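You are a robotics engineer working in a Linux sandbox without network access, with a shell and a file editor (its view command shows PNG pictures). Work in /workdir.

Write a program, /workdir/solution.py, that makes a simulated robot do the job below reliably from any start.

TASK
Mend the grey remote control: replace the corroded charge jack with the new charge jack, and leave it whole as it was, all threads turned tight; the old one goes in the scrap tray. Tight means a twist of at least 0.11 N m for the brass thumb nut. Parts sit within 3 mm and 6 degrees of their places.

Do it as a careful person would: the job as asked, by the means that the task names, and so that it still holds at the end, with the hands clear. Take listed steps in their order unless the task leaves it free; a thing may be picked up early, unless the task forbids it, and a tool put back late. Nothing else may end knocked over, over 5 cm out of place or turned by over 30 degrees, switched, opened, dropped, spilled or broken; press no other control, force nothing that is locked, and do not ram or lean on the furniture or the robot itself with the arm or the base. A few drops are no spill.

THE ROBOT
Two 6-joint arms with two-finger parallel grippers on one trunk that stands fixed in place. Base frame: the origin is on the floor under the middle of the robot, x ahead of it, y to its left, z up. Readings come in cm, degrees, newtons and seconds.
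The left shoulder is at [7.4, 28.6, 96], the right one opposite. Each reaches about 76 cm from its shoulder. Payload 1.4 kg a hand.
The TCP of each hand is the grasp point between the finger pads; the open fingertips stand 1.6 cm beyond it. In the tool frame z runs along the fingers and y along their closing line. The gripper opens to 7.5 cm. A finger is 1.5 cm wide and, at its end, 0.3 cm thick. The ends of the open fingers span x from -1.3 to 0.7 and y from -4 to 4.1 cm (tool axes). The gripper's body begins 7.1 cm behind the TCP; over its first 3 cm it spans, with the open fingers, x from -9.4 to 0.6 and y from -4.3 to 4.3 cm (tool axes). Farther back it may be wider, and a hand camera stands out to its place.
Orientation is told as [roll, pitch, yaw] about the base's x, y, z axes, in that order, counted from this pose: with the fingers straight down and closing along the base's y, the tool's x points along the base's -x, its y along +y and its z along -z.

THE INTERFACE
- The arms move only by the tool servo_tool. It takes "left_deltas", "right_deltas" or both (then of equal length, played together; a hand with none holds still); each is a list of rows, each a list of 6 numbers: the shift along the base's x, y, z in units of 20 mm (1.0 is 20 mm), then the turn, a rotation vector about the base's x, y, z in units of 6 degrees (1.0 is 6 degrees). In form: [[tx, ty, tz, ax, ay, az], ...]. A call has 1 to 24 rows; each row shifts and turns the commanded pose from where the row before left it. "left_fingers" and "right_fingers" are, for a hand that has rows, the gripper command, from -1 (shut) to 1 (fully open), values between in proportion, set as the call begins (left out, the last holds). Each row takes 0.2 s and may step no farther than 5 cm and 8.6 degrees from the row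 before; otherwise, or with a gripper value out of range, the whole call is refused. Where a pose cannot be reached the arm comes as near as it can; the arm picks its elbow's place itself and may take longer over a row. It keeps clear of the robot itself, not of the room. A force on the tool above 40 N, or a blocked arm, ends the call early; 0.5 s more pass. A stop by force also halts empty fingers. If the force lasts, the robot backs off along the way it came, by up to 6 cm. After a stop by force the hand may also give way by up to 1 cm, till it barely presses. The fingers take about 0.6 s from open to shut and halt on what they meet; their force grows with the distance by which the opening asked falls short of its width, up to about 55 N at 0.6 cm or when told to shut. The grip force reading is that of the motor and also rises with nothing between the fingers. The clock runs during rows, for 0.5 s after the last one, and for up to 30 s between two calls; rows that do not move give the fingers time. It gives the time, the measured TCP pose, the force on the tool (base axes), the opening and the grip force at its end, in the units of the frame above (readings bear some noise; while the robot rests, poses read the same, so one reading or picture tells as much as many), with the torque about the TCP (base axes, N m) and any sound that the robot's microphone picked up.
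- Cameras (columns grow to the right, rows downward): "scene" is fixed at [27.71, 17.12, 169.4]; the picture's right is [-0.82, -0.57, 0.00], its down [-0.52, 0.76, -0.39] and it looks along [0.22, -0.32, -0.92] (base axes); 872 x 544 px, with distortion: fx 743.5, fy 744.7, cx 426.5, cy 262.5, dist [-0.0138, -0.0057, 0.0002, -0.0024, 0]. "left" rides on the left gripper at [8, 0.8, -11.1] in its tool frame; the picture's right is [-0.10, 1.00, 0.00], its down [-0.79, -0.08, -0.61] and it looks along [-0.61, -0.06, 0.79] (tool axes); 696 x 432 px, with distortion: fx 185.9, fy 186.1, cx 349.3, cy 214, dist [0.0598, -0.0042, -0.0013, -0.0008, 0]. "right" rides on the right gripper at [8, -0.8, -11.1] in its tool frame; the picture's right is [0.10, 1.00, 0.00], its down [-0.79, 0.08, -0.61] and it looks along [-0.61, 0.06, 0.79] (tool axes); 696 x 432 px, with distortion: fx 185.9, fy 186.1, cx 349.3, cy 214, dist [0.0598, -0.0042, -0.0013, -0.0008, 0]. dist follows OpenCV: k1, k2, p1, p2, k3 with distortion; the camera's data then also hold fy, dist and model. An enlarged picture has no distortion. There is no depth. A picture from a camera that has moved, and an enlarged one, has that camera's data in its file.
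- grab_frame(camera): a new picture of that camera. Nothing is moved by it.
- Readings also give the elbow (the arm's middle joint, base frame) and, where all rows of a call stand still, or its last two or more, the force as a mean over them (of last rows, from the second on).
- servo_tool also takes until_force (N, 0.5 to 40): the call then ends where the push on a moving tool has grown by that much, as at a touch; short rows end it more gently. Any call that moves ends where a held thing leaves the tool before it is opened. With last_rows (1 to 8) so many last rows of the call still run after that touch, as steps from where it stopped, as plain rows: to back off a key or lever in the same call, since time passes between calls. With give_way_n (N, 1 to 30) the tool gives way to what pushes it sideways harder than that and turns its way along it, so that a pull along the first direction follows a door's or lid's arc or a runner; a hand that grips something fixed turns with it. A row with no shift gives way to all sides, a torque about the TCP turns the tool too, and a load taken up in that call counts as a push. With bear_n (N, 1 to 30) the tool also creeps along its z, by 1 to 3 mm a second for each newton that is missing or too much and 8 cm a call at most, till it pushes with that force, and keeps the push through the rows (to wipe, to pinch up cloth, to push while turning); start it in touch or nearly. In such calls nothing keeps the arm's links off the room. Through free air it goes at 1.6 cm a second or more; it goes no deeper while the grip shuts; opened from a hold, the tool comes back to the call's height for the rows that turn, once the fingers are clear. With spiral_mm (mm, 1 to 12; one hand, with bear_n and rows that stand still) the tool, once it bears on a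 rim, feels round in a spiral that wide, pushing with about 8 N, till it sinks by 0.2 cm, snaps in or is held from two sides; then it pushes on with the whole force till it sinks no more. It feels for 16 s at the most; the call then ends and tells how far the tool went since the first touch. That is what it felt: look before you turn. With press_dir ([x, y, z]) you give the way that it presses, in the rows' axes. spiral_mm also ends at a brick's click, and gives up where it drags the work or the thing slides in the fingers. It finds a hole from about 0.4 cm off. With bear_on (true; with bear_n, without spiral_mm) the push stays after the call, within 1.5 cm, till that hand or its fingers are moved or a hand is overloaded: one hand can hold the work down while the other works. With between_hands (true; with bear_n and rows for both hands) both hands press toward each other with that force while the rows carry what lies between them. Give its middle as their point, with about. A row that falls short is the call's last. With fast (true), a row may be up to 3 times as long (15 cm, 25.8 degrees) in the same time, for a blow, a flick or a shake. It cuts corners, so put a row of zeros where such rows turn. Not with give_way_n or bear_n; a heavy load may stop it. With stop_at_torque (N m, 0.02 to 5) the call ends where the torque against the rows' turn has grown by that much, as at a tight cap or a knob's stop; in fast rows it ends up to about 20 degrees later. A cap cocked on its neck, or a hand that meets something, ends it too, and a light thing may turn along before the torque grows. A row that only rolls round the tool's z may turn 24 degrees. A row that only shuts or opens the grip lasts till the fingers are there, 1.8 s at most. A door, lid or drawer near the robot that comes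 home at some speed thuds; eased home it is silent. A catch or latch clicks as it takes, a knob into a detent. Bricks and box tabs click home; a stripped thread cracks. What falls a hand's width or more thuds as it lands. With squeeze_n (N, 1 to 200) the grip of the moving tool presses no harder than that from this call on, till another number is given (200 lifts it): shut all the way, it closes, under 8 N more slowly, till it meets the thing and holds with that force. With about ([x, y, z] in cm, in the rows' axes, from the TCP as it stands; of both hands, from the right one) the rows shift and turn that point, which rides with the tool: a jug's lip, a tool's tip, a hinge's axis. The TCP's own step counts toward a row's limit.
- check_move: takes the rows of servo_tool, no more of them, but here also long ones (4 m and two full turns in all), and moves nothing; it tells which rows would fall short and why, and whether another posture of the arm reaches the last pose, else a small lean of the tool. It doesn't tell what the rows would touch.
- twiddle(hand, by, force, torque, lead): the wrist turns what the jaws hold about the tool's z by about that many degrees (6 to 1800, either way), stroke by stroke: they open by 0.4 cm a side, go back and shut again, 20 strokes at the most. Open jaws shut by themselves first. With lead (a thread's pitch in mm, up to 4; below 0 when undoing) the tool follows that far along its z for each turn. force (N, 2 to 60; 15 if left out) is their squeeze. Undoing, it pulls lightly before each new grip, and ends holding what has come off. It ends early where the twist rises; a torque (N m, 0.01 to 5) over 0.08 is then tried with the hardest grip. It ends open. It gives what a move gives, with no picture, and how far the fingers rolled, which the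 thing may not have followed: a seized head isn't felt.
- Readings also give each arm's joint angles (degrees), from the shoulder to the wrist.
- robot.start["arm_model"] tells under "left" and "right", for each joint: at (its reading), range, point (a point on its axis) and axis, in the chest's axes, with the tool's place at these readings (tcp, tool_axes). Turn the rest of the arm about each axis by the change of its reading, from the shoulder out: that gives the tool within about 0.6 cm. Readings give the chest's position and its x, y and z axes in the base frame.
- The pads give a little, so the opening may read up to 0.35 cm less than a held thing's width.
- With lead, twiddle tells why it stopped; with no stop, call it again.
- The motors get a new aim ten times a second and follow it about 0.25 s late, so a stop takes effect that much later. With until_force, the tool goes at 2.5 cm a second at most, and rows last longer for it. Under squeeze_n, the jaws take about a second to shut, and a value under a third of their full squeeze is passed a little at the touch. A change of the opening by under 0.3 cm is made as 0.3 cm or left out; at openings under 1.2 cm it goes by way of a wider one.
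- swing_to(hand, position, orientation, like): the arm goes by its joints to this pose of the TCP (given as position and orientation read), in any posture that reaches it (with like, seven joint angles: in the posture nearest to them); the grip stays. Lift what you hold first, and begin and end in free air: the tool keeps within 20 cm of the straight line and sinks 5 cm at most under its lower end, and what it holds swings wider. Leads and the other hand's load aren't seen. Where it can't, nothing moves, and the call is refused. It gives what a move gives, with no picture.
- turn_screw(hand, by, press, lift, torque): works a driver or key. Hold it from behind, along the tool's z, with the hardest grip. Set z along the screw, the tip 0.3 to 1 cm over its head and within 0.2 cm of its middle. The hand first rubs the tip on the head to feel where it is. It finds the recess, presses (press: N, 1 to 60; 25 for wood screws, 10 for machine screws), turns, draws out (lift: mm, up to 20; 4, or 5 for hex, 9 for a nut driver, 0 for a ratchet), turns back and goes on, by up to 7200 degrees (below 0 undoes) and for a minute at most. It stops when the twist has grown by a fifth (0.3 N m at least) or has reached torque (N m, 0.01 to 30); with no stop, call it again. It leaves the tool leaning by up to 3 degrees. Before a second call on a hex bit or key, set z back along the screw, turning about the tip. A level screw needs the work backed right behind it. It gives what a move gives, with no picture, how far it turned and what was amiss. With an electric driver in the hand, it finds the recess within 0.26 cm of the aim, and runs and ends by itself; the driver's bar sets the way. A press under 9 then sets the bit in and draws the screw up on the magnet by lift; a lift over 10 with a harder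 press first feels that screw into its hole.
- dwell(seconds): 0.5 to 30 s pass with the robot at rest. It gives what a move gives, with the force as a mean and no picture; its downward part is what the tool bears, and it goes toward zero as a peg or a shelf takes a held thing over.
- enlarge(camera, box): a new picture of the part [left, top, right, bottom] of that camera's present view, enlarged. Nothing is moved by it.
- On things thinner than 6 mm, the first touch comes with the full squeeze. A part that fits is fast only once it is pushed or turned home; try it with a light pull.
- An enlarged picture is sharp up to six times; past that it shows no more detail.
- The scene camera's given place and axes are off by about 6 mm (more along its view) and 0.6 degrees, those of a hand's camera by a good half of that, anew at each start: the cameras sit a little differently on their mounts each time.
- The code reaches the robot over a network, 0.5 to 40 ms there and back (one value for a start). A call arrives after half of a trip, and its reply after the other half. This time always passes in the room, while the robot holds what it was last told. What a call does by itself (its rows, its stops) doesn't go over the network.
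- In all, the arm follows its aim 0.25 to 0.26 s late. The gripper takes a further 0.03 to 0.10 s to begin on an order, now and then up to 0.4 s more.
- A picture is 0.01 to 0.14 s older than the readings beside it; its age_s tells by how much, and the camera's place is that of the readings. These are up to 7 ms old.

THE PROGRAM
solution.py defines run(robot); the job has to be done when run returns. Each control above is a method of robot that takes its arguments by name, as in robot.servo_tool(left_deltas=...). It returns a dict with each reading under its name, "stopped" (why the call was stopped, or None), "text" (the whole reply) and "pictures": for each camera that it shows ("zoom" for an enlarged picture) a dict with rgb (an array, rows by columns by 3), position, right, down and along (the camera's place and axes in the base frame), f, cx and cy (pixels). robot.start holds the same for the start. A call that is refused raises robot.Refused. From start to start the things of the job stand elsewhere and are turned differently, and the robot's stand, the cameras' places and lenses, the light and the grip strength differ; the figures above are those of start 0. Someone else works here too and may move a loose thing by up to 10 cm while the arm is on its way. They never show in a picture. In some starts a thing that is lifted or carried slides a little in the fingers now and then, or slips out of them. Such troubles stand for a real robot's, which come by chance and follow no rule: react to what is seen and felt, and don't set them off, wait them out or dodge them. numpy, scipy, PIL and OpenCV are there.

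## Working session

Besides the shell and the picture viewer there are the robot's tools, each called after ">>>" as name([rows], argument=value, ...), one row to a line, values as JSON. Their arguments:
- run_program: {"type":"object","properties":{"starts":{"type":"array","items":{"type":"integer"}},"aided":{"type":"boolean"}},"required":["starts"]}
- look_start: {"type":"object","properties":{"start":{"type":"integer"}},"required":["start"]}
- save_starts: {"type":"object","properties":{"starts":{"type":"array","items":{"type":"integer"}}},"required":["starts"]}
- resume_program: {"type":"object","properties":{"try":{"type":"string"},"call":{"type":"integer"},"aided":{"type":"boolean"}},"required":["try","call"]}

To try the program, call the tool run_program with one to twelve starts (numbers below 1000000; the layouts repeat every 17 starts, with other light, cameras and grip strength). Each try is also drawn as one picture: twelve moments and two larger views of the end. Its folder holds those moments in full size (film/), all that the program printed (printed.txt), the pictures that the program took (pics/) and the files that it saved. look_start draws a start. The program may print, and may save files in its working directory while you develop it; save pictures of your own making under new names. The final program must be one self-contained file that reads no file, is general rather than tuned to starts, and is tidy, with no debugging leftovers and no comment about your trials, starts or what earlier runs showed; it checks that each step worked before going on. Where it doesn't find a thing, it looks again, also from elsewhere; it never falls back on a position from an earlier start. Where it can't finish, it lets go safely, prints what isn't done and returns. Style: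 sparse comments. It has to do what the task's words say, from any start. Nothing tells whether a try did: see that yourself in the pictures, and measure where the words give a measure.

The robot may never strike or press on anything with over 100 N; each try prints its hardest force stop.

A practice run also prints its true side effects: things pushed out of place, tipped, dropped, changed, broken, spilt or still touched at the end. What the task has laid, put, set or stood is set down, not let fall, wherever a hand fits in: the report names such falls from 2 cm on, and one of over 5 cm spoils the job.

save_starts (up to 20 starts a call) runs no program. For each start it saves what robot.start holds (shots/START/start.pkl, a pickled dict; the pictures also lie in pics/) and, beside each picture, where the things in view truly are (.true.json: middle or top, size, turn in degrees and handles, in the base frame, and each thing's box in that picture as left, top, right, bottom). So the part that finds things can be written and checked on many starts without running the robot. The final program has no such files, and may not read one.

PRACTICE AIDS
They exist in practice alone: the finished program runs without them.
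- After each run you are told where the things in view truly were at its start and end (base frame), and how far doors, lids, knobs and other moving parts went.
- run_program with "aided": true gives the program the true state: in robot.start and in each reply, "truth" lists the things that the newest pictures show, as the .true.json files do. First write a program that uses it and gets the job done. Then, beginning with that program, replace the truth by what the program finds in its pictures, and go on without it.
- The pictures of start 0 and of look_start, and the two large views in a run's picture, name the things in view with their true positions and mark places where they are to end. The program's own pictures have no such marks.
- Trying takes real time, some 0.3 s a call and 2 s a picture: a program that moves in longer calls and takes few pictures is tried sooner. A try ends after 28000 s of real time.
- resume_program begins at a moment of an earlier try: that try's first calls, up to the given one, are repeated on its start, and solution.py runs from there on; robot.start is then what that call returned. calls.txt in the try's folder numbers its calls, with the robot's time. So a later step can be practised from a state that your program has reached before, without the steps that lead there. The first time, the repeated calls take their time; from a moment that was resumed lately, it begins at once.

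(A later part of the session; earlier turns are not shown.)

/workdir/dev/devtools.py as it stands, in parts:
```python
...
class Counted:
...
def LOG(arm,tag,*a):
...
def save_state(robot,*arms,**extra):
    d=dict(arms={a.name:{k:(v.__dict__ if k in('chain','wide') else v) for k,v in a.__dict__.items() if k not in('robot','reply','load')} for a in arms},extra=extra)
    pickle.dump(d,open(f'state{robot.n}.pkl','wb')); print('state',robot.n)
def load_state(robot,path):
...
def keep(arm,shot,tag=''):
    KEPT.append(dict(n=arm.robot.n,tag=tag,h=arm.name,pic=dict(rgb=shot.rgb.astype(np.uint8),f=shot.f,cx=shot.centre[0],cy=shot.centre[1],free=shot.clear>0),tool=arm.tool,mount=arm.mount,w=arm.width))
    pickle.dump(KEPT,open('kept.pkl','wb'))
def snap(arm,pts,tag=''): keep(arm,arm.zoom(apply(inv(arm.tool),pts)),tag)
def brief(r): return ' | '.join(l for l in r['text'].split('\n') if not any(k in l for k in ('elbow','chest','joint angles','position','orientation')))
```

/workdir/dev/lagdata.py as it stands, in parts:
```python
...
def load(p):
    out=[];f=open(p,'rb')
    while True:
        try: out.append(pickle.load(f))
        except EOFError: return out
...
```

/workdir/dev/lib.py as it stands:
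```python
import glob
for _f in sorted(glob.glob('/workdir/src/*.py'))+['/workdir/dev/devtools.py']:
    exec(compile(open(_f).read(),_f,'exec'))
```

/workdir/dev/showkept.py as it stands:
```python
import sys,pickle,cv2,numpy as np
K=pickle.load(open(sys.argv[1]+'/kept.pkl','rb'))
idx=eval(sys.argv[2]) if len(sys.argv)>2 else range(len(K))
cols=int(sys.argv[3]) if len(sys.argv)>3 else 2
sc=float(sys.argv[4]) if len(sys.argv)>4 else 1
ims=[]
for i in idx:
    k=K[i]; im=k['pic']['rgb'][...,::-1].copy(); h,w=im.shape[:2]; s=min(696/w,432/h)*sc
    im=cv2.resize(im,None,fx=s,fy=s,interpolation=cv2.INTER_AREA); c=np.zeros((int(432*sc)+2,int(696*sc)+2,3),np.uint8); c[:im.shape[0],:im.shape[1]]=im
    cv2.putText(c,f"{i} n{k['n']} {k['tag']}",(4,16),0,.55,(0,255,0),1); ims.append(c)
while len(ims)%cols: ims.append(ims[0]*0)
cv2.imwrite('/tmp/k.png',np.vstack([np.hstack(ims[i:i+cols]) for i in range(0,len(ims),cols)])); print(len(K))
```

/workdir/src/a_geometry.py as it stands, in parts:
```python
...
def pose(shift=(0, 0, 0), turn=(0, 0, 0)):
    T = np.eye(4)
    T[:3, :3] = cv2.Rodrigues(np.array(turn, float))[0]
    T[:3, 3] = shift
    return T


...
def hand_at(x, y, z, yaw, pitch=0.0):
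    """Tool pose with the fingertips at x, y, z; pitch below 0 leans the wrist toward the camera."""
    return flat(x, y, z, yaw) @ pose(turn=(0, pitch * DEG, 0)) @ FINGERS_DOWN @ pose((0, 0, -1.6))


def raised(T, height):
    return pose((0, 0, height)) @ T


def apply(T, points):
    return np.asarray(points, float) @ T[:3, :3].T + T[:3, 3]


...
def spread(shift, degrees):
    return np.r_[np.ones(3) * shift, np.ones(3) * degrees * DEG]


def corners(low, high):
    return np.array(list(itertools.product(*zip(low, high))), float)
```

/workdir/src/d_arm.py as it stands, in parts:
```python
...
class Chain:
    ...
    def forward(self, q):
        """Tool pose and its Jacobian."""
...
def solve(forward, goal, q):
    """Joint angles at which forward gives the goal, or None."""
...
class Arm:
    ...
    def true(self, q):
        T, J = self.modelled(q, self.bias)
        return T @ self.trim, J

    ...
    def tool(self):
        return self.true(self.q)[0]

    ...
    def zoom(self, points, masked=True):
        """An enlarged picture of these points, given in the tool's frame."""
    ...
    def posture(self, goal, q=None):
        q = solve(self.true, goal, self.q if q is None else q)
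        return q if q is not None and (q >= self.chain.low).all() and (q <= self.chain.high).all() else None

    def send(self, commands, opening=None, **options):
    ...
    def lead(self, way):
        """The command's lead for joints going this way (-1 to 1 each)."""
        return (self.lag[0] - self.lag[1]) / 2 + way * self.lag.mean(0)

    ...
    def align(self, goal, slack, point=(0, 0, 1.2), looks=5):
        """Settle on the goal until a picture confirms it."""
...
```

View /tmp/k.png

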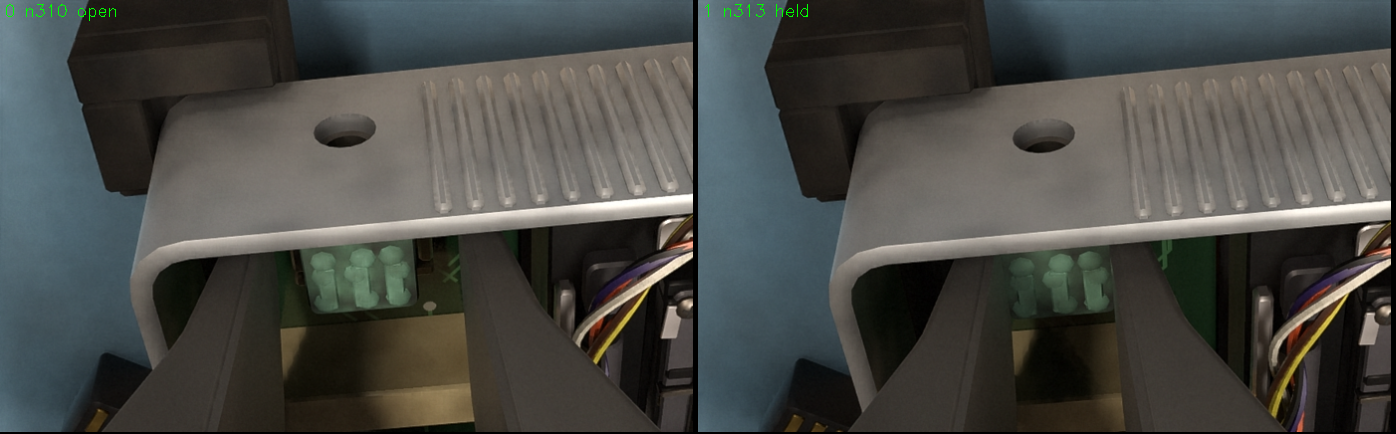

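```bash
cd /workdir
cat > solution.py <<'E'
import sys; sys.path.insert(0,'/workdir/dev')
from lib import *
def T(robot,n):
    t=robot.truth[n]; print(robot.n,n,t['centre'],t['yaw'],t['tilt'])
D=[]
def push(a,q,f0,f1,n=5):
    Tt,J=a.true(q); J[:3]+=np.cross(J[3:].T,Tt[:3,2]*1.4).T
    c=[q+a.lead(0)+J[:3].T@(f0+(f1-f0)*s)/a.STIFFNESS for s in np.linspace(0,1,n+1)[1:]]
    a.send(c+c[-1:]*3)
    D.append((a.name,c[-1]-a.q,a.chain.forward(a.q)[1],a.reply.get(a.name+'_mean force',a.force),a.torque)); pickle.dump(D,open('stiff.pkl','wb'))
    LOG(a,'push',a.tool@FINGERS_DOWN,f1,np.array(D[-1][3]),a.torque,a.width,a.reply.get('sound'))
def run(robot):
    robot=Counted(robot,313)
    L,R,_=load_state(robot,'/workdir/runs/018_start2/state313.pkl')
    B='corroded charge jack'
    P=lambda z:pose((0,1.4,z),(15*DEG,0,0))@hand_at(0,0,0,0,-11)
    R.go(hand_at(0,-8,12,0,-11),opening=0); R.go(pose((0,-3,0))@P(10)); R.fix(); R.go(P(9)); R.align(P(9),spread(.15,2)); R.go(P(6.3),.4); R.fix()
    robot.grab_frame(camera='scene');robot.grab_frame(camera='right')
    save_state(robot,L,R)
    d=np.array([0,np.sin(15*DEG),-np.cos(15*DEG)]); q=R.q
    for f in (5,10,15,20,25):
        push(R,q,d*(f-5),d*f)
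        if norm(R.force)>26: break
    q=L.q; z=L.tool[2,3]; u=np.array([0,0,1.])
    for g in range(2,28,2):
        push(L,q,u*(g-2),u*g,2); L.zoom(corners((-2,-2,0),(2,2,2))); T(robot,B); T(robot,'grey remote control')
        if L.tool[2,3]>z+.6: break
    print(brief(L.reply))
    robot.grab_frame(camera='scene')
E
```

```text
(no output)
```

>>> resume_program(try="018_start2", call=313, aided=true)

```text
start 2: the program ran to its end; ended at 509 s after 61 calls; force stops 0; side effects: mend old jack is still touched; picture: runs/019_start2/film.png
truly, at the start (base frame, cm): yellow battery pack middle [36.9, 3.0, 81.5], turned -90.0 degrees; red pack clamp middle [36.9, -3.3, 82.4], turned -90.0 degrees; new charge jack middle [31.3, -0.1, 75.9], turned 54.0 degrees; brass thumb nut middle [36.9, -5.4, 83.2], turned -90.0 degrees; scrap tray top [47.0, 18.3, 75.6], turned -90.0 degrees; grey remote control middle [42.9, -1.2, 79.4], turned -90.0 degrees; scrap tray middle [47.0, 18.3, 76.1], turned -90.0 degrees; repair board middle [42.5, -3.2, 76.2], turned -90.0 degrees; orange t-shirt middle [60.8, -47.6, 77.7], its own corners (two of the hem, then the upper outer ends) [[62.8, -53.1, 74.3], [59.1, -47.7, 74.1], [62.5, -38.3, 74.1], [65.7, -45.5, 74.1]], the middle of its top edge [62.5, -43.7, 79.3], 17% lying open; blue lead middle [57.6, -64.5, 74.3]
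truly, at the end (base frame, cm): yellow battery pack middle [44.9, -23.1, 76.6], turned -90.0 degrees; red pack clamp middle [38.4, -22.1, 76.1], turned -90.0 degrees; new charge jack middle [31.3, -0.1, 75.9], turned 54.0 degrees; brass thumb nut middle [32.4, -22.4, 75.9], turned -113.0 degrees; corroded charge jack middle [36.9, 6.9, 79.2], turned -90.0 degrees; scrap tray top [47.0, 18.3, 75.6], turned -90.0 degrees; grey remote control middle [42.9, -1.2, 79.4], turned -90.0 degrees; repair board middle [42.5, -3.2, 76.2], turned -90.0 degrees; scrap tray middle [47.0, 18.3, 76.1], turned -90.0 degrees; repair leaflet middle [75.2, -3.9, 87.3], turned -106.0 degrees; red tape gun middle [62.3, 35.9, 76.9], turned 2.0 degrees
state 342
349 corroded charge jack [36.9, 6.9, 79.2] -90.0 0
349 grey remote control [42.9, -1.2, 79.4] -90.0 0
351 corroded charge jack [36.9, 6.9, 79.2] -90.0 0
351 grey remote control [42.9, -1.2, 79.4] -90.0 0
353 corroded charge jack [36.9, 6.9, 79.2] -90.0 0
353 grey remote control [42.9, -1.2, 79.4] -90.0 0
355 corroded charge jack [36.9, 6.9, 79.2] -90.0 0
355 grey remote control [42.9, -1.2, 79.4] -90.0 0
357 corroded charge jack [36.9, 6.9, 79.2] -90.0 0
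357 grey remote control [42.9, -1.2, 79.4] -90.0 0
359 corroded charge jack [36.9, 6.9, 79.2] -90.0 0
359 grey remote control [42.9, -1.2, 79.4] -90.0 0
361 corroded charge jack [36.9, 6.9, 79.2] -90.0 0
361 grey remote control [42.9, -1.2, 79.4] -90.0 0
363 corroded charge jack [36.9, 6.9, 79.2] -90.0 0
363 grey remote control [42.9, -1.2, 79.4] -90.0 0
365 corroded charge jack [36.9, 6.9, 79.2] -90.0 0
365 grey remote control [42.9, -1.2, 79.4] -90.0 0
367 corroded charge jack [36.9, 6.9, 79.2] -90.0 0
367 grey remote control [42.9, -1.2, 79.4] -90.0 0
369 corroded charge jack [36.9, 6.9, 79.2] -90.0 0
369 grey remote control [42.9, -1.2, 79.4] -90.0 0
371 corroded charge jack [36.9, 6.9, 79.2] -90.0 0
371 grey remote control [42.9, -1.2, 79.4] -90.0 0
373 corroded charge jack [36.9, 6.9, 79.2] -90.0 0
373 grey remote control [42.9, -1.2, 79.4] -90.0 0
clock: 509.3 | left_ft_force: [1.4, -0.6, 0.6] | left_mean force: [1.25, -0.54, 0.55] | left_wrist_torque: [-0.09, 0.03, 0.0] | left_grip_width: 1.41 | left_grip_force: 28.6 | right_ft_force: [-0.7, -0.9, -0.1] | right_mean force: [-0.71, -0.8, 0.55] | right_wrist_torque: [0.08, 0.01, 0.04] | right_grip_width: 0.0 | right_grip_force: 10.2 | left joints allow a turn about the tool's z of: [70.0, 0.0]
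```

```bash
cd /workdir && cut -c1-150 runs/019_start2/log.txt | grep -v nudge; sed -n '314,345p' runs/019_start2/calls.txt | tr '\n' ';'
```

```text
315 r go [0.23 0.12 0.09 0.24 0.03 -0.31]
316 r go [0.23 0.25 0.42 0.58 -0.68 0.03]
317 r fix [-0.02 0.02 0.12 0.14 0.02 0.09] 0.63 225
318 r go [0.42 0.80 0.34 0.61 -0.77 -0.23]
322 r fix [-0.06 -0.05 0.00 -0.14 -0.06 0.30] 0.59 205
326 r fix [0.07 0.08 0.02 0.04 -0.08 -0.24] 0.59 208
330 r fix [0.00 0.00 -0.00 0.01 0.01 0.00] 0.59 207
334 r fix [0.00 0.00 -0.00 0.01 0.02 0.00] 0.59 207
338 r fix [0.00 -0.00 0.00 0.01 -0.04 0.09] 0.59 207
339 r go [0.02 0.39 -2.23 -0.86 -0.04 0.56]
340 r fix [0.03 0.00 0.00 0.11 -0.01 -0.14] 0.59 209
343 r push [-0.26 0.55 10.08 16.27 -10.38 -3.93] [0.00 1.29 -4.83] [-1.00 -0.30 -1.40] [0.07 -0.01 0.05] 0.00 None
344 r push [-0.32 0.59 10.06 16.29 -10.27 -4.13] [0.00 2.59 -9.66] [1.18 0.01 1.00] [0.01 0.04 0.07] 0.00 None
345 r push [-0.32 0.59 10.05 16.29 -10.27 -4.23] [0.00 3.88 -14.49] [-0.60 -0.70 0.10] [0.07 0.02 0.06] 0.00 None
346 r push [-0.32 0.59 10.05 16.29 -10.27 -4.23] [0.00 5.18 -19.32] [0.00 -1.30 -0.10] [0.03 0.00 0.06] 0.00 None
347 r push [-0.32 0.59 10.05 16.29 -10.27 -4.23] [0.00 6.47 -24.15] [-0.50 -0.80 1.10] [0.04 0.04 0.07] 0.00 None
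348 l push [0.02 12.15 5.63 0.37 -4.08 -90.21] [0.00 0.00 2.00] [0.50 -0.50 -0.80] [0.00 -0.14 -0.09] 1.41 None
350 l push [0.02 12.15 5.63 0.37 -4.08 -90.21] [0.00 0.00 4.00] [1.44 -0.63 0.45] [-0.13 -0.01 -0.07] 1.41 None
352 l push [0.02 12.15 5.63 0.37 -4.08 -90.21] [0.00 0.00 6.00] [1.10 -0.40 1.10] [-0.09 0.01 -0.07] 1.41 None
354 l push [0.02 12.15 5.63 0.37 -4.08 -90.21] [0.00 0.00 8.00] [1.18 -0.27 0.92] [-0.12 -0.02 -0.05] 1.41 None
356 l push [0.02 12.15 5.63 0.37 -4.08 -90.21] [0.00 0.00 10.00] [0.92 -0.55 1.39] [-0.11 -0.01 -0.01] 1.41 None
358 l push [0.02 12.15 5.63 0.37 -4.08 -90.21] [0.00 0.00 12.00] [0.50 -0.20 0.60] [-0.11 0.01 -0.04] 1.41 None
360 l push [0.02 12.15 5.63 0.37 -4.08 -90.21] [0.00 0.00 14.00] [0.50 -0.10 2.00] [-0.07 0.00 -0.07] 1.41 None
362 l push [0.02 12.15 5.63 0.37 -4.08 -90.21] [0.00 0.00 16.00] [0.99 -0.24 1.04] [-0.05 -0.03 -0.10] 1.41 None
364 l push [0.02 12.15 5.63 0.37 -4.08 -90.21] [0.00 0.00 18.00] [0.87 -0.68 0.97] [-0.10 0.00 -0.06] 1.41 None
366 l push [0.02 12.15 5.63 0.37 -4.08 -90.21] [0.00 0.00 20.00] [0.90 -0.48 1.20] [-0.07 0.00 -0.09] 1.41 None
368 l push [0.02 12.15 5.63 0.37 -4.08 -90.21] [0.00 0.00 22.00] [0.89 -0.61 1.42] [-0.08 -0.03 -0.02] 1.41 None
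370 l push [0.02 12.15 5.63 0.37 -4.08 -90.21] [0.00 0.00 24.00] [0.70 0.00 1.90] [-0.08 0.03 -0.03] 1.41 None
372 l push [0.02 12.15 5.63 0.37 -4.08 -90.21] [0.00 0.00 26.00] [1.25 -0.54 0.55] [-0.09 0.03 0.00] 1.41 None
314 463.4 s dwell;315 467.3 s servo_tool;316 469.5 s servo_tool;317 469.5 s enlarge;318 470.7 s servo_tool;319 472.0 s servo_tool;320 473.4 s servo_tool;321 474.7 s servo_tool;322 474.8 s enlarge;323 476.1 s servo_tool;324 476.9 s servo_tool;325 477.6 s servo_tool;326 477.7 s enlarge;327 478.4 s servo_tool;328 479.2 s servo_tool;329 479.9 s servo_tool;330 480.0 s enlarge;331 480.8 s servo_tool;332 481.5 s servo_tool;333 482.2 s servo_tool;334 482.3 s enlarge;335 483.1 s servo_tool;336 483.8 s servo_tool;337 484.6 s servo_tool;338 484.6 s enlarge;339 485.4 s servo_tool;340 485.4 s enlarge;341 485.5 s grab_frame;342 485.5 s grab_frame;343 486.3 s servo_tool;344 488.4 s servo_tool;345 489.4 s servo_tool;
```

View /workdir/runs/019_start2/film.png

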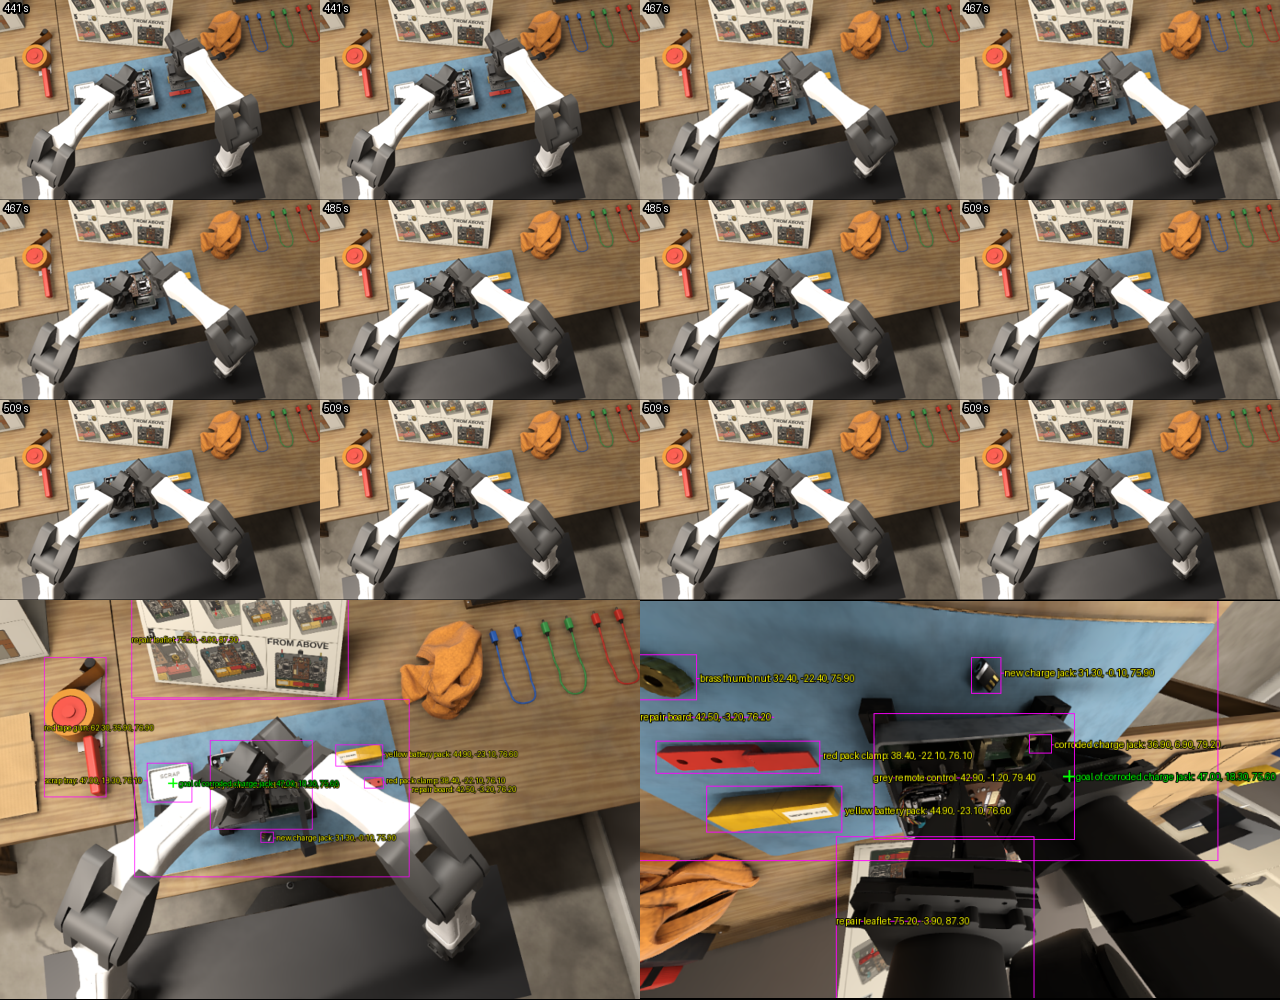

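```bash
cd /workdir && cat > solution.py <<'E'
import sys; sys.path.insert(0,'/workdir/dev')
from lib import *
def T(robot,n):
    t=robot.truth[n]; return t['centre'],t['yaw'],t['tilt']
D=[]
def run(robot):
    robot=Counted(robot,313)
    L,R,_=load_state(robot,'/workdir/runs/018_start2/state313.pkl')
    B='corroded charge jack'
    R.go(hand_at(0,-10,12,0,-11),opening=0)
    for name,G in [((y,roll,yaw,x),pose((x,y,6.3),(roll*DEG,0,0))@hand_at(0,0,0,yaw,-11)) for x,y,roll,yaw in ((0,1.4,15,0),(0,1.4,25,0),(0,1.4,35,0),(0,-1,20,0),(0,-5,0,0),(0,1.4,25,-30),(0,1.4,25,20))]:
        q=R.posture(G)
        if q is None: print(name,'noik'); continue
        r=robot.check_move(right_deltas=[(gap(R.command,R.chain.forward(q)[0])/spread(2,6)).tolist()]); print(name,r['text'][:300].replace('\n',' | '))
    print(r.keys())
    q0=L.q; T0=L.tool
    def do(rx,ry,up):
        piv=pose((0,12.25,3.4))
        G=piv@pose(turn=(rx*DEG,ry*DEG,0))@inv(piv)@T0
        q=L.posture(G); Tt,J=L.true(q); J[:3]+=np.cross(J[3:].T,Tt[:3,2]*1.4).T
        way=np.clip((q-L.q)/(.3*DEG),-1,1); way[:3]*=.5
        c=q+L.lead(way)+J[2]*up/L.STIFFNESS
        c0=solve(L.chain.forward,L.command,L.q)
        L.send([c0+(c-c0)*s for s in (.33,.66,1,1,1)])
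        D.append((L.name,c-L.q,L.chain.forward(L.q)[1],L.reply.get('left_mean force',L.force),L.torque)); pickle.dump(D,open('stiff.pkl','wb'))
        LOG(L,'rock',L.tool@FINGERS_DOWN,rx,ry,np.array(D[-1][3]),L.torque,L.width,L.reply.get('sound'))
        keep(L,L.zoom(corners((-2,-2,0),(2,2,2)))); print(rx,ry,T(robot,B),T(robot,'grey remote control'))
    for rx,ry in ((0,0),(0,3),(0,6),(0,0),(0,-3),(0,-6),(0,0),(0,9),(0,0),(0,-9),(0,0),(4,0),(8,0),(0,0),(-4,0),(0,0)):
        do(rx,ry,4.5)
        if L.tool[2,3]>T0[2,3]+.6: break
E
```

```text
(no output)
```

>>> resume_program(try="018_start2", call=313, aided=true)

```text
start 2: the program ran to its end; ended at 471 s after 13 calls; force stops 0; side effects: mend old jack is still touched; picture: runs/020_start2/film.png
truly, at the start (base frame, cm): yellow battery pack middle [36.9, 3.0, 81.5], turned -90.0 degrees; red pack clamp middle [36.9, -3.3, 82.4], turned -90.0 degrees; new charge jack middle [31.3, -0.1, 75.9], turned 54.0 degrees; brass thumb nut middle [36.9, -5.4, 83.2], turned -90.0 degrees; scrap tray top [47.0, 18.3, 75.6], turned -90.0 degrees; grey remote control middle [42.9, -1.2, 79.4], turned -90.0 degrees; scrap tray middle [47.0, 18.3, 76.1], turned -90.0 degrees; repair board middle [42.5, -3.2, 76.2], turned -90.0 degrees; orange t-shirt middle [60.8, -47.6, 77.7], its own corners (two of the hem, then the upper outer ends) [[62.8, -53.1, 74.3], [59.1, -47.7, 74.1], [62.5, -38.3, 74.1], [65.7, -45.5, 74.1]], the middle of its top edge [62.5, -43.7, 79.3], 17% lying open; blue lead middle [57.6, -64.5, 74.3]
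truly, at the end (base frame, cm): yellow battery pack middle [44.9, -23.1, 76.6], turned -90.0 degrees; red pack clamp middle [38.4, -22.1, 76.1], turned -90.0 degrees; new charge jack middle [31.3, -0.1, 75.9], turned 54.0 degrees; brass thumb nut middle [32.4, -22.4, 75.9], turned -113.0 degrees; corroded charge jack middle [36.8, 6.8, 79.9], turned -90.0 degrees; scrap tray top [47.0, 18.3, 75.6], turned -90.0 degrees; grey remote control middle [42.9, -1.3, 79.7], turned -90.0 degrees; repair board middle [42.5, -3.2, 76.2], turned -90.0 degrees; scrap tray middle [47.0, 18.3, 76.1], turned -90.0 degrees; repair leaflet middle [75.2, -3.9, 87.3], turned -106.0 degrees; red tape gun middle [62.3, 35.9, 76.9], turned 2.0 degrees; orange t-shirt middle [60.8, -47.6, 77.7], its own corners (two of the hem, then the upper outer ends) [[62.8, -53.1, 74.3], [59.1, -47.7, 74.1], [62.5, -38.3, 74.1], [65.7, -45.5, 74.1]], the middle of its top edge [62.5, -43.7, 79.3], 17% lying open
(1.4, 15, 0, 0) right hand would fall short: row 1 (row 1: the arm would meet the other arm; short by 1.3 cm and 2.0 degrees; no clear posture reaches the last pose from here; it does with the tool turned by [1.0, 14.0, 4.0] degrees about the base axes)
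(1.4, 25, 0, 0) every row is in reach
(1.4, 35, 0, 0) every row is in reach
(-1, 20, 0, 0) every row is in reach
(-5, 0, 0, 0) every row is in reach
(1.4, 25, -30, 0) every row is in reach
(1.4, 25, 20, 0) every row is in reach
dict_keys(['stopped', 'text', 'every row is in reach', 'truth', 'pictures'])
0 0 ([36.9, 6.9, 79.2], -90.0, 0) ([42.9, -1.2, 79.4], -90.0, 0)
0 3 ([36.8, 6.8, 79.9], -90.0, 2) ([42.9, -1.3, 79.7], -90.0, 2)
```

```bash
cd /workdir && cut -c1-150 runs/020_start2/log.txt | grep -v nudge; python - <<'E'
import pickle,numpy as np
np.set_printoptions(precision=2,suppress=True,linewidth=200)
for n,e,J,F,M in pickle.load(open('runs/020_start2/stiff.pkl','rb')):
    tau=-(J[:3].T@np.array(F)/100+J[3:].T@M); print(np.degrees(e),tau,tau/e)
E
sed -i 's/do(rx,ry,4.5)/do(rx,ry,2.0)/; s/T0\[2,3\]+.6/T0[2,3]+1.5/; s/for x,y,roll,yaw in ((0,1.4,15,0).*\]:/for x,y,roll,yaw in ((0,4.6,30,0),(0,4.6,40,0),(0,3,30,0),(-2.5,5,30,-20),(-2.5,7,40,-20),(3,4,30,20))]:/' solution.py
```

```text
315 r go [0.22 0.16 0.08 0.26 -0.07 -0.32]
323 l rock [0.04 12.15 5.68 0.47 -4.08 -90.20] 0 0 [-0.04 0.04 -1.74] [-0.01 -0.05 -0.02] 1.41 None
325 l rock [0.06 12.26 6.28 -2.13 -3.90 -89.74] 0 3 [-3.76 2.78 -3.35] [0.13 -0.06 0.21] 1.41 None
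[-0.02 -1.35 -0.83  0.54  0.43 -0.03] [-0.02 -0.6  -0.33  0.07  0.01  0.02] [ 49.52  25.28  22.56   7.22   1.93 -40.98]
[-0.43  0.57 -1.55  1.65 -1.32 -1.31] [ 0.21 -1.93 -2.33 -1.07 -0.04 -0.37] [ -27.91 -193.92   86.18  -37.11    1.67   15.96]
```

>>> resume_program(try="018_start2", call=313, aided=true)

```text
start 2: the program ran to its end; ended at 493 s after 40 calls; force stops 0; side effects: mend old jack is still touched; picture: runs/021_start2/film.png
truly, at the start (base frame, cm): yellow battery pack middle [36.9, 3.0, 81.5], turned -90.0 degrees; red pack clamp middle [36.9, -3.3, 82.4], turned -90.0 degrees; new charge jack middle [31.3, -0.1, 75.9], turned 54.0 degrees; brass thumb nut middle [36.9, -5.4, 83.2], turned -90.0 degrees; scrap tray top [47.0, 18.3, 75.6], turned -90.0 degrees; grey remote control middle [42.9, -1.2, 79.4], turned -90.0 degrees; scrap tray middle [47.0, 18.3, 76.1], turned -90.0 degrees; repair board middle [42.5, -3.2, 76.2], turned -90.0 degrees; orange t-shirt middle [60.8, -47.6, 77.7], its own corners (two of the hem, then the upper outer ends) [[62.8, -53.1, 74.3], [59.1, -47.7, 74.1], [62.5, -38.3, 74.1], [65.7, -45.5, 74.1]], the middle of its top edge [62.5, -43.7, 79.3], 17% lying open; blue lead middle [57.6, -64.5, 74.3]
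truly, at the end (base frame, cm): yellow battery pack middle [44.9, -23.1, 76.6], turned -90.0 degrees; red pack clamp middle [38.4, -22.1, 76.1], turned -90.0 degrees; new charge jack middle [31.3, -0.1, 75.9], turned 54.0 degrees; brass thumb nut middle [32.4, -22.4, 75.9], turned -113.0 degrees; corroded charge jack middle [36.8, 6.9, 79.6], turned -90.0 degrees; scrap tray top [47.0, 18.3, 75.6], turned -90.0 degrees; grey remote control middle [42.9, -1.2, 79.6], turned -90.0 degrees; repair board middle [42.5, -3.2, 76.2], turned -90.0 degrees; scrap tray middle [47.0, 18.3, 76.1], turned -90.0 degrees; repair leaflet middle [75.2, -3.9, 87.3], turned -106.0 degrees; red tape gun middle [62.3, 35.9, 76.9], turned 2.0 degrees; orange t-shirt middle [60.8, -47.6, 77.7], its own corners (two of the hem, then the upper outer ends) [[62.8, -53.1, 74.3], [59.1, -47.7, 74.1], [62.5, -38.3, 74.1], [65.7, -45.5, 74.1]], the middle of its top edge [62.5, -43.7, 79.3], 17% lying open
(4.6, 30, 0, 0) every row is in reach
(4.6, 40, 0, 0) every row is in reach
(3, 30, 0, 0) every row is in reach
(5, 30, -20, -2.5) right hand would fall short: row 1 (row 1: the arm would meet the other arm; short by 1.5 cm and 4.0 degrees; no clear posture reaches the last pose from here; it does with the tool turned by [6.0, 12.0, 7.0] degrees about the base axes)
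(7, 40, -20, -2.5) every row is in reach
(4, 30, 20, 3) every row is in reach
dict_keys(['stopped', 'text', 'every row is in reach', 'truth', 'pictures'])
0 0 ([36.9, 6.9, 79.2], -90.0, 0) ([42.9, -1.2, 79.4], -90.0, 0)
0 3 ([36.9, 6.8, 79.6], -90.0, 2) ([42.9, -1.2, 79.6], -90.0, 1)
0 6 ([36.9, 6.8, 79.8], -90.0, 3) ([43.0, -1.2, 79.7], -90.0, 3)
0 0 ([36.8, 6.8, 79.2], -90.0, 0) ([42.9, -1.2, 79.4], -90.0, 0)
0 -3 ([36.8, 6.8, 79.2], -90.0, 1) ([42.9, -1.2, 79.4], -90.0, 0)
0 -6 ([36.8, 6.8, 79.3], -90.0, 2) ([42.9, -1.2, 79.6], -90.0, 1)
0 0 ([36.9, 6.8, 79.6], -90.0, 2) ([42.9, -1.2, 79.6], -90.0, 2)
0 9 ([36.9, 6.8, 80.1], -90.0, 4) ([43.0, -1.2, 79.8], -90.0, 4)
0 0 ([36.8, 6.8, 79.2], -90.0, 0) ([42.9, -1.2, 79.4], -90.0, 0)
0 -9 ([36.8, 6.8, 79.4], -90.0, 5) ([42.8, -1.3, 80.0], -90.0, 4)
0 0 ([36.9, 6.8, 79.6], -90.0, 2) ([42.9, -1.3, 79.6], -90.0, 1)
4 0 ([36.9, 6.8, 79.8], -90.0, 2) ([42.9, -1.3, 79.7], -90.0, 2)
8 0 ([36.9, 6.8, 79.8], -90.0, 2) ([42.9, -1.3, 79.7], -90.0, 2)
0 0 ([36.8, 6.8, 79.2], -90.0, 0) ([42.9, -1.2, 79.4], -90.0, 0)
-4 0 ([36.8, 6.8, 79.2], -90.0, 1) ([42.9, -1.2, 79.4], -90.0, 0)
0 0 ([36.8, 6.9, 79.6], -90.0, 2) ([42.9, -1.2, 79.6], -90.0, 1)
```

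```bash
cd /workdir && cat > solution.py <<'E'
import sys; sys.path.insert(0,'/workdir/dev')
from lib import *
def T(robot,n):
    t=robot.truth[n]; return t['centre'],t['yaw'],t['tilt']
D=[]
def push(a,q,f0,f1,n=5):
    Tt,J=a.true(q); J[:3]+=np.cross(J[3:].T,Tt[:3,2]*1.4).T
    c=[q+a.lead(0)+J[:3].T@(f0+(f1-f0)*s)/a.STIFFNESS for s in np.linspace(0,1,n+1)[1:]]
    a.send(c+c[-1:]*5)
    D.append((a.name,c[-1]-a.q,a.chain.forward(a.q)[1],a.reply.get(a.name+'_mean force',a.force),a.torque)); pickle.dump(D,open('stiff.pkl','wb'))
    LOG(a,'push',a.tool@FINGERS_DOWN,f1,np.array(D[-1][3]),a.torque,a.width,{k:v for k,v in a.reply.items() if not k.startswith(('left','right','chest')) and k not in('text','truth','pictures','clock','stopped')})
def run(robot):
    robot=Counted(robot,313)
    L,R,_=load_state(robot,'/workdir/runs/018_start2/state313.pkl')
    B='corroded charge jack'
    P=lambda z:pose((0,1.6,6.3),(27*DEG,0,0))@hand_at(0,0,z,0,-11)
    R.go(hand_at(0,-8,12,0,-11),opening=0); R.go(pose((0,-3,3.5))@P(0)); R.fix(); R.go(raised(P(0),2.8)); R.align(raised(P(0),2.8),spread(.15,2)); R.go(P(0),.4); R.fix()
    robot.grab_frame(camera='scene');robot.grab_frame(camera='right')
    save_state(robot,L,R)
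    d=np.array([0,np.sin(20*DEG),-np.cos(20*DEG)]); q=R.q
    for f in (5,10,15,20,25,30):
        push(R,q,d*(f-5),d*f)
        if norm(R.force)>24: break
    q=L.q; z=L.tool[2,3]; u=np.array([0,0,1.])
    for g in range(2,30,2):
        push(L,q,u*(g-2),u*g,2); L.zoom(corners((-2,-2,0),(2,2,2))); print(g,T(robot,B),T(robot,'grey remote control'))
        if L.tool[2,3]>z+.6: break
    print(brief(L.reply))
    robot.grab_frame(camera='scene')
    save_state(robot,L,R)
E
```

```text
(no output)
```

>>> resume_program(try="018_start2", call=313, aided=true)

```text
start 2: the program ran to its end; ended at 505 s after 32 calls; force stops 0; side effects: mend case is still touched; mend old jack is still touched; picture: runs/022_start2/film.png
truly, at the start (base frame, cm): yellow battery pack middle [36.9, 3.0, 81.5], turned -90.0 degrees; red pack clamp middle [36.9, -3.3, 82.4], turned -90.0 degrees; new charge jack middle [31.3, -0.1, 75.9], turned 54.0 degrees; brass thumb nut middle [36.9, -5.4, 83.2], turned -90.0 degrees; scrap tray top [47.0, 18.3, 75.6], turned -90.0 degrees; grey remote control middle [42.9, -1.2, 79.4], turned -90.0 degrees; scrap tray middle [47.0, 18.3, 76.1], turned -90.0 degrees; repair board middle [42.5, -3.2, 76.2], turned -90.0 degrees; orange t-shirt middle [60.8, -47.6, 77.7], its own corners (two of the hem, then the upper outer ends) [[62.8, -53.1, 74.3], [59.1, -47.7, 74.1], [62.5, -38.3, 74.1], [65.7, -45.5, 74.1]], the middle of its top edge [62.5, -43.7, 79.3], 17% lying open; blue lead middle [57.6, -64.5, 74.3]
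truly, at the end (base frame, cm): yellow battery pack middle [44.9, -23.1, 76.6], turned -90.0 degrees; red pack clamp middle [38.4, -22.1, 76.0], turned -90.0 degrees; new charge jack middle [31.3, -0.1, 75.8], turned 54.0 degrees; corroded charge jack middle [37.3, 6.6, 79.9], turned -90.0 degrees; scrap tray top [47.0, 18.3, 75.5], turned -90.0 degrees; grey remote control middle [42.9, -1.1, 79.2], turned -90.0 degrees; repair board middle [42.5, -3.2, 76.2], turned -90.0 degrees; scrap tray middle [47.0, 18.3, 76.0], turned -90.0 degrees; repair leaflet middle [75.2, -3.9, 87.3], turned -106.0 degrees; red tape gun middle [62.3, 35.9, 76.9], turned 2.0 degrees
state 328
2 ([36.8, 6.9, 79.0], -90.0, 0) ([42.9, -1.1, 79.2], -90.0, 0)
4 ([36.8, 7.0, 79.0], -90.0, 0) ([42.9, -1.1, 79.2], -90.0, 0)
6 ([36.8, 7.0, 79.0], -90.0, 0) ([42.9, -1.1, 79.2], -90.0, 0)
8 ([37.0, 6.8, 79.5], -90.0, 0) ([42.9, -1.1, 79.2], -90.0, 0)
10 ([37.3, 6.6, 79.9], -90.0, 1) ([42.9, -1.1, 79.2], -90.0, 0)
clock: 505.2 | left_ft_force: [0.8, -0.4, -2.9] | left_mean force: [0.67, -0.24, -2.6] | left_wrist_torque: [-0.04, 0.0, -0.01] | left_grip_width: 1.41 | left_grip_force: 28.6 | right_ft_force: [1.3, -7.8, 23.9] | right_mean force: [0.78, -8.37, 25.2] | right_wrist_torque: [-0.14, -0.14, 0.04] | right_grip_width: 0.0 | right_grip_force: 10.3 | left joints allow a turn about the tool's z of: [70.0, -170.0]
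state 345
```

```bash
cd /workdir && cut -c1-250 runs/022_start2/log.txt | grep -v nudge
```

```text
315 r go [0.29 0.13 0.10 0.13 -0.07 -0.13]
316 r go [0.29 0.24 0.49 0.71 -0.94 0.32]
317 r fix [-0.06 -0.10 0.10 0.04 -0.07 0.23] 0.67 236
318 r go [0.43 0.22 0.60 0.46 -0.69 -0.00]
322 r fix [0.08 0.13 0.03 -0.11 0.05 -0.06] 0.69 246
324 r fix [0.02 0.02 -0.03 0.11 0.07 0.01] 0.69 253
325 r go [0.16 -0.04 -0.01 -0.31 -0.02 0.10]
326 r fix [0.04 -0.04 0.08 -0.04 -0.01 -0.09] 0.77 232
329 r push [-0.49 0.92 7.78 27.72 -9.70 -5.26] [0.00 1.71 -4.70] [1.00 -0.54 2.16] [-0.02 -0.03 0.01] 0.00 {}
330 r push [-0.60 0.89 7.69 27.52 -9.69 -5.16] [0.00 3.42 -9.40] [1.96 -1.46 7.20] [-0.02 0.02 0.03] 0.00 {}
331 r push [-0.64 0.88 7.59 27.42 -9.69 -5.06] [0.00 5.13 -14.10] [1.30 -2.97 10.68] [-0.04 0.00 0.03] 0.00 {}
332 r push [-0.67 0.85 7.52 27.21 -9.58 -4.95] [0.00 6.84 -18.79] [0.95 -4.84 15.52] [-0.07 -0.03 0.03] 0.00 {}
333 r push [-0.70 0.85 7.43 27.11 -9.58 -4.84] [0.00 8.55 -23.49] [0.63 -5.80 20.38] [-0.09 -0.10 0.01] 0.00 {}
334 r push [-0.87 0.80 7.16 26.82 -9.37 -4.83] [0.00 10.26 -28.19] [1.18 -7.76 24.22] [-0.05 -0.04 0.02] 0.00 {}
335 l push [-0.00 12.22 5.50 0.47 -3.98 -90.20] [0.00 0.00 2.00] [0.77 -0.27 -0.66] [0.02 0.05 0.01] 1.41 {}
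337 l push [0.02 12.27 5.52 0.47 -3.88 -90.20] [0.00 0.00 4.00] [0.09 -0.18 -1.60] [0.04 0.01 0.00] 1.41 {}
339 l push [0.03 12.26 5.54 0.57 -3.88 -90.20] [0.00 0.00 6.00] [-0.13 0.43 -3.27] [0.01 0.05 0.01] 1.41 {}
341 l push [0.23 12.10 5.99 0.87 -4.08 -90.20] [0.00 0.00 8.00] [-0.12 0.78 -2.70] [-0.09 0.01 -0.04] 1.41 {'heard': 'pop'}
343 l push [0.47 11.93 6.34 1.38 -4.47 -90.20] [0.00 0.00 10.00] [0.67 -0.24 -2.60] [-0.04 0.00 -0.01] 1.41 {}
```

```bash
cd /workdir
cat > solution.py <<'E'
import sys; sys.path.insert(0,'/workdir/dev')
from lib import *
def T(robot,n):
    t=robot.truth[n]; return t['centre'],t['yaw'],t['tilt']
def push(a,q,f0,f1,n=5,point=(0,0,1.4)):
    Tt,J=a.true(q); J[:3]+=np.cross(J[3:].T,Tt[:3,:3]@point).T
    c=[q+a.lead(0)+J[:3].T@(f0+(f1-f0)*s)/a.STIFFNESS for s in np.linspace(0,1,n+1)[1:]]
    a.send(c+c[-1:]*3)
    LOG(a,'push',a.tool@FINGERS_DOWN,f1,np.array(a.reply.get(a.name+'_mean force',a.force)),a.torque,a.width,a.reply.get('heard'))
def run(robot):
    robot=Counted(robot,313)
    L,R,_=load_state(robot,'/workdir/runs/018_start2/state313.pkl')
    B='corroded charge jack'; sl=spread(np.array([.06,.06,.15]),1.5)
    P=pose((0.4,1.6,6.3),(27*DEG,0,0))@hand_at(0,0,0,0,-11)
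    R.go(hand_at(0,-8,12,0,-11),opening=0); R.go(raised(P,2.8)); R.align(raised(P,2.8),spread(.2,2)); R.go(P,.4)
    d=np.array([0,np.sin(20*DEG),-np.cos(20*DEG)]); qr=R.q
    push(R,qr,d*0,d*24,8,(.55,0,1.55))
    q=L.q; z=L.tool[2,3]; u=np.array([0,0,1.]); T0=L.tool
    for g in range(4,30,1):
        push(L,q,u*(g-1),u*g,1)
        if L.reply.get('heard'): break
    L.go(pose((0,-.2,1.2))@T0,.3)
    push(R,qr,d*24,d*0,8,(.55,0,1.55)); R.go(raised(P,3)); R.go(hand_at(0,-10,12,0,-11),opening=7.5)
    L.go(pose((0,-.3,5))@T0,.5); L.go(hand_at(0,28,12,-90)); snap(L,apply(L.tool,corners((-2,-2,0),(2,2,3))),'held')
    J=corners((-1.5,11,3),(1.5,13.5,5))
    for p in ((0,14,8.5,90,-10),(1,12,9,140,-10),(0,12,9,50,-10)):
        R.go(hand_at(*p)); R.fix(); snap(R,J,'seat')
    R.go(hand_at(5,-15,14,90))
    L.go(pose((0,-.4,5))@T0); L.align(pose((0,-.4,3.5))@T0,sl*2); L.go(pose((0,-.3,.9))@T0,.4); L.align(pose((0,-.1,.8))@T0,sl); snap(L,J,'hover'); print(T(robot,B))
    save_state(robot,L,R,T0=T0)
    L.go(T0,.15); L.fix(); snap(L,J,'down'); print(T(robot,B),L.reply.get('heard')); q=L.q
    for g in range(2,22,2):
        push(L,q,-u*(g-2),-u*g,1)
        if L.reply.get('heard'): break
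    L.fix(); LOG(L,'end',gap(L.tool,T0)); print(T(robot,B))
E
```

```text
(no output)
```

>>> resume_program(try="018_start2", call=313, aided=true)

```text
start 2: the program ran to its end; ended at 552 s after 61 calls; force stops 0; side effects: mend old jack is still touched; picture: runs/023_start2/film.png
truly, at the start (base frame, cm): yellow battery pack middle [36.9, 3.0, 81.5], turned -90.0 degrees; red pack clamp middle [36.9, -3.3, 82.4], turned -90.0 degrees; new charge jack middle [31.3, -0.1, 75.9], turned 54.0 degrees; brass thumb nut middle [36.9, -5.4, 83.2], turned -90.0 degrees; scrap tray top [47.0, 18.3, 75.6], turned -90.0 degrees; grey remote control middle [42.9, -1.2, 79.4], turned -90.0 degrees; scrap tray middle [47.0, 18.3, 76.1], turned -90.0 degrees; repair board middle [42.5, -3.2, 76.2], turned -90.0 degrees; orange t-shirt middle [60.8, -47.6, 77.7], its own corners (two of the hem, then the upper outer ends) [[62.8, -53.1, 74.3], [59.1, -47.7, 74.1], [62.5, -38.3, 74.1], [65.7, -45.5, 74.1]], the middle of its top edge [62.5, -43.7, 79.3], 17% lying open; blue lead middle [57.6, -64.5, 74.3]
truly, at the end (base frame, cm): yellow battery pack middle [44.9, -23.0, 76.6], turned -90.0 degrees; red pack clamp middle [38.4, -22.1, 76.0], turned -90.0 degrees; new charge jack middle [31.3, -0.1, 75.8], turned 54.0 degrees; brass thumb nut middle [32.4, -22.4, 75.8], turned -113.0 degrees; corroded charge jack middle [36.2, 6.6, 79.5], turned -90.0 degrees; scrap tray top [47.0, 18.3, 75.5], turned -90.0 degrees; grey remote control middle [42.9, -1.2, 79.2], turned -90.0 degrees; repair board middle [42.5, -3.2, 76.2], turned -90.0 degrees; scrap tray middle [47.0, 18.3, 76.0], turned -90.0 degrees; orange t-shirt middle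 [60.8, -47.6, 77.7], its own corners (two of the hem, then the upper outer ends) [[62.8, -53.1, 74.3], [59.1, -47.7, 74.1], [62.5, -38.3, 74.1], [65.7, -45.5, 74.1]], the middle of its top edge [62.5, -43.7, 79.3], 17% lying open; repair leaflet middle [75.2, -3.9, 87.3], turned -106.0 degrees; red tape gun middle [62.3, 35.9, 76.9], turned 2.0 degrees
truly, parts that move: brown carton right bottom flap turns from 90 (shut) to 0 (open) degrees: -0 at the start, -0 to -0 on the way, -0 at the end; brown carton back bottom flap turns from 90 (shut) to 0 (open) degrees: 0 at the start, 0 to 0 on the way, 0 at the end; brown carton right wall turns from 90 (shut) to 0 (open) degrees: 2 at the start, 2 to 2 on the way, 2 at the end; brown carton back wall turns from 90 (shut) to 0 (open) degrees: 178 at the start, 178 to 178 on the way, 178 at the end
([36.9, 6.8, 80.2], -90.0, 1)
state 360
([36.7, 6.6, 79.6], -90.0, 0) None
([36.2, 6.6, 79.5], -90.0, 0)
```

```bash
cd /workdir && cut -c1-250 runs/023_start2/log.txt | grep -v nudge;  python dev/showkept.py runs/023_start2 "range(6)" 2 1
```

```text
315 r go [0.22 0.11 0.06 0.04 0.14 -0.24]
316 r go [0.42 0.30 0.48 0.59 -0.64 -0.05]
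319 r fix [0.03 -0.00 0.12 0.06 0.06 0.14] 0.74 271
320 r go [0.13 -0.02 -0.07 -0.54 0.40 -0.31]
321 r push [-0.29 0.90 7.40 27.31 -10.22 -4.52] [0.00 8.21 -22.55] [1.42 -6.21 19.80] [-0.10 -0.01 0.02] 0.00 None
322 l push [-0.00 12.22 5.53 0.37 -3.98 -90.20] [0.00 0.00 4.00] [0.12 0.51 -1.98] [-0.01 0.00 0.00] 1.41 None
323 l push [0.02 12.24 5.54 0.47 -3.98 -90.20] [0.00 0.00 5.00] [0.44 0.65 -0.97] [-0.01 0.01 0.00] 1.41 None
324 l push [0.01 12.22 5.55 0.47 -3.98 -90.20] [0.00 0.00 6.00] [-0.19 0.53 -2.04] [0.05 0.04 -0.01] 1.41 None
325 l push [0.01 12.26 5.56 0.47 -3.88 -90.20] [0.00 0.00 7.00] [-0.63 0.73 -3.50] [0.07 0.01 -0.01] 1.41 None
326 l push [0.02 12.29 5.57 0.47 -3.78 -90.20] [0.00 0.00 8.00] [-0.52 0.69 -3.79] [0.10 0.05 -0.01] 1.41 None
327 l push [0.04 12.29 5.58 0.47 -3.78 -90.20] [0.00 0.00 9.00] [0.82 -0.12 -4.05] [0.14 0.03 -0.03] 1.41 None
328 l push [0.09 12.26 5.79 0.67 -3.78 -90.19] [0.00 0.00 10.00] [0.53 0.16 -4.77] [-0.07 0.01 -0.01] 1.41 pop
329 l go [0.17 -0.08 0.06 -0.18 -0.01 -0.20]
330 r push [-0.10 1.05 7.70 28.32 -10.35 -4.95] [0.00 0.00 -0.00] [-1.11 -2.13 4.19] [-0.01 -0.05 -0.04] 0.00 None
331 r go [0.24 0.13 0.05 0.14 0.22 -0.21]
332 r go [0.52 0.29 0.35 0.22 -0.50 -0.25]
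333 l go [0.02 -0.16 0.11 -0.19 -0.11 -0.20]
334 l go [0.11 0.08 -0.06 0.01 0.10 0.13]
336 r go [0.90 4.60 -0.31 0.10 -0.45 17.04]
337 r fix [-0.22 0.25 -0.06 -0.12 -0.11 -0.32] 0.85 259
339 r go [1.36 4.50 0.53 2.33 -1.17 15.45]
340 r fix [0.16 -0.25 -0.03 0.11 -0.33 0.07] 0.93 243
342 r go [1.85 4.90 1.17 1.36 -2.91 14.92]
343 r fix [-0.05 0.05 0.01 -0.02 0.11 0.15] 0.91 310
345 r go [1.77 4.72 0.68 1.56 -0.37 15.60]
346 l go [0.20 0.12 0.18 -0.18 -0.41 0.03]
350 l fix [0.09 0.03 -0.11 0.15 0.51 -0.04] 0.77 219
351 l go [0.14 0.16 0.07 -0.27 -0.16 0.24]
355 l fix [-0.05 -0.07 0.06 -0.04 -0.06 0.05] 0.75 153
359 l fix [0.02 0.01 -0.02 -0.05 0.00 -0.02] 0.75 157
361 l go [0.08 0.19 -0.28 0.06 -0.05 0.21]
362 l fix [0.14 0.11 0.10 0.05 -0.08 -0.35] 0.75 153
364 l push [-0.24 11.78 6.07 0.40 -4.06 -90.96] [-0.00 -0.00 -2.00] [0.73 -0.47 3.92] [-0.04 0.04 0.00] 1.41 None
365 l push [-0.26 11.76 6.06 0.40 -4.06 -90.96] [-0.00 -0.00 -4.00] [-0.37 0.61 2.96] [-0.03 0.01 0.00] 1.41 None
366 l push [-0.27 11.77 6.05 0.30 -4.06 -90.96] [-0.00 -0.00 -6.00] [0.08 0.18 2.94] [-0.01 -0.02 0.01] 1.41 None
367 l push [-0.44 11.86 5.97 -0.00 -3.97 -90.96] [-0.00 -0.00 -8.00] [0.40 -0.23 7.45] [-0.02 0.06 -0.05] 1.41 None
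368 l push [-0.56 11.89 5.87 -0.40 -3.97 -90.87] [-0.00 -0.00 -10.00] [-0.17 0.37 10.52] [-0.14 0.01 0.00] 1.41 None
369 l push [-0.63 11.84 5.81 -0.60 -3.98 -90.97] [-0.00 -0.00 -12.00] [-0.60 0.79 12.88] [-0.17 -0.12 -0.02] 1.41 None
370 l push [-0.67 11.81 5.77 -0.70 -3.98 -90.97] [-0.00 -0.00 -14.00] [-0.60 0.84 14.17] [-0.18 -0.16 -0.02] 1.41 None
371 l push [-0.68 11.82 5.74 -0.80 -3.98 -90.97] [-0.00 -0.00 -16.00] [-0.18 0.30 16.54] [-0.16 -0.18 0.00] 1.41 None
372 l push [-0.66 11.86 5.72 -0.80 -4.08 -90.87] [-0.00 -0.00 -18.00] [0.69 -0.58 17.77] [-0.20 -0.05 -0.02] 1.41 None
373 l push [-0.69 11.84 5.67 -0.90 -4.08 -90.87] [-0.00 -0.00 -20.00] [-0.81 0.60 20.25] [-0.22 -0.11 -0.02] 1.41 None
374 l fix [-0.06 -0.10 0.34 0.16 -0.22 0.12] 0.67 130
374 l end [0.61 0.23 -0.36 -0.23 -1.12 0.63]
6
```

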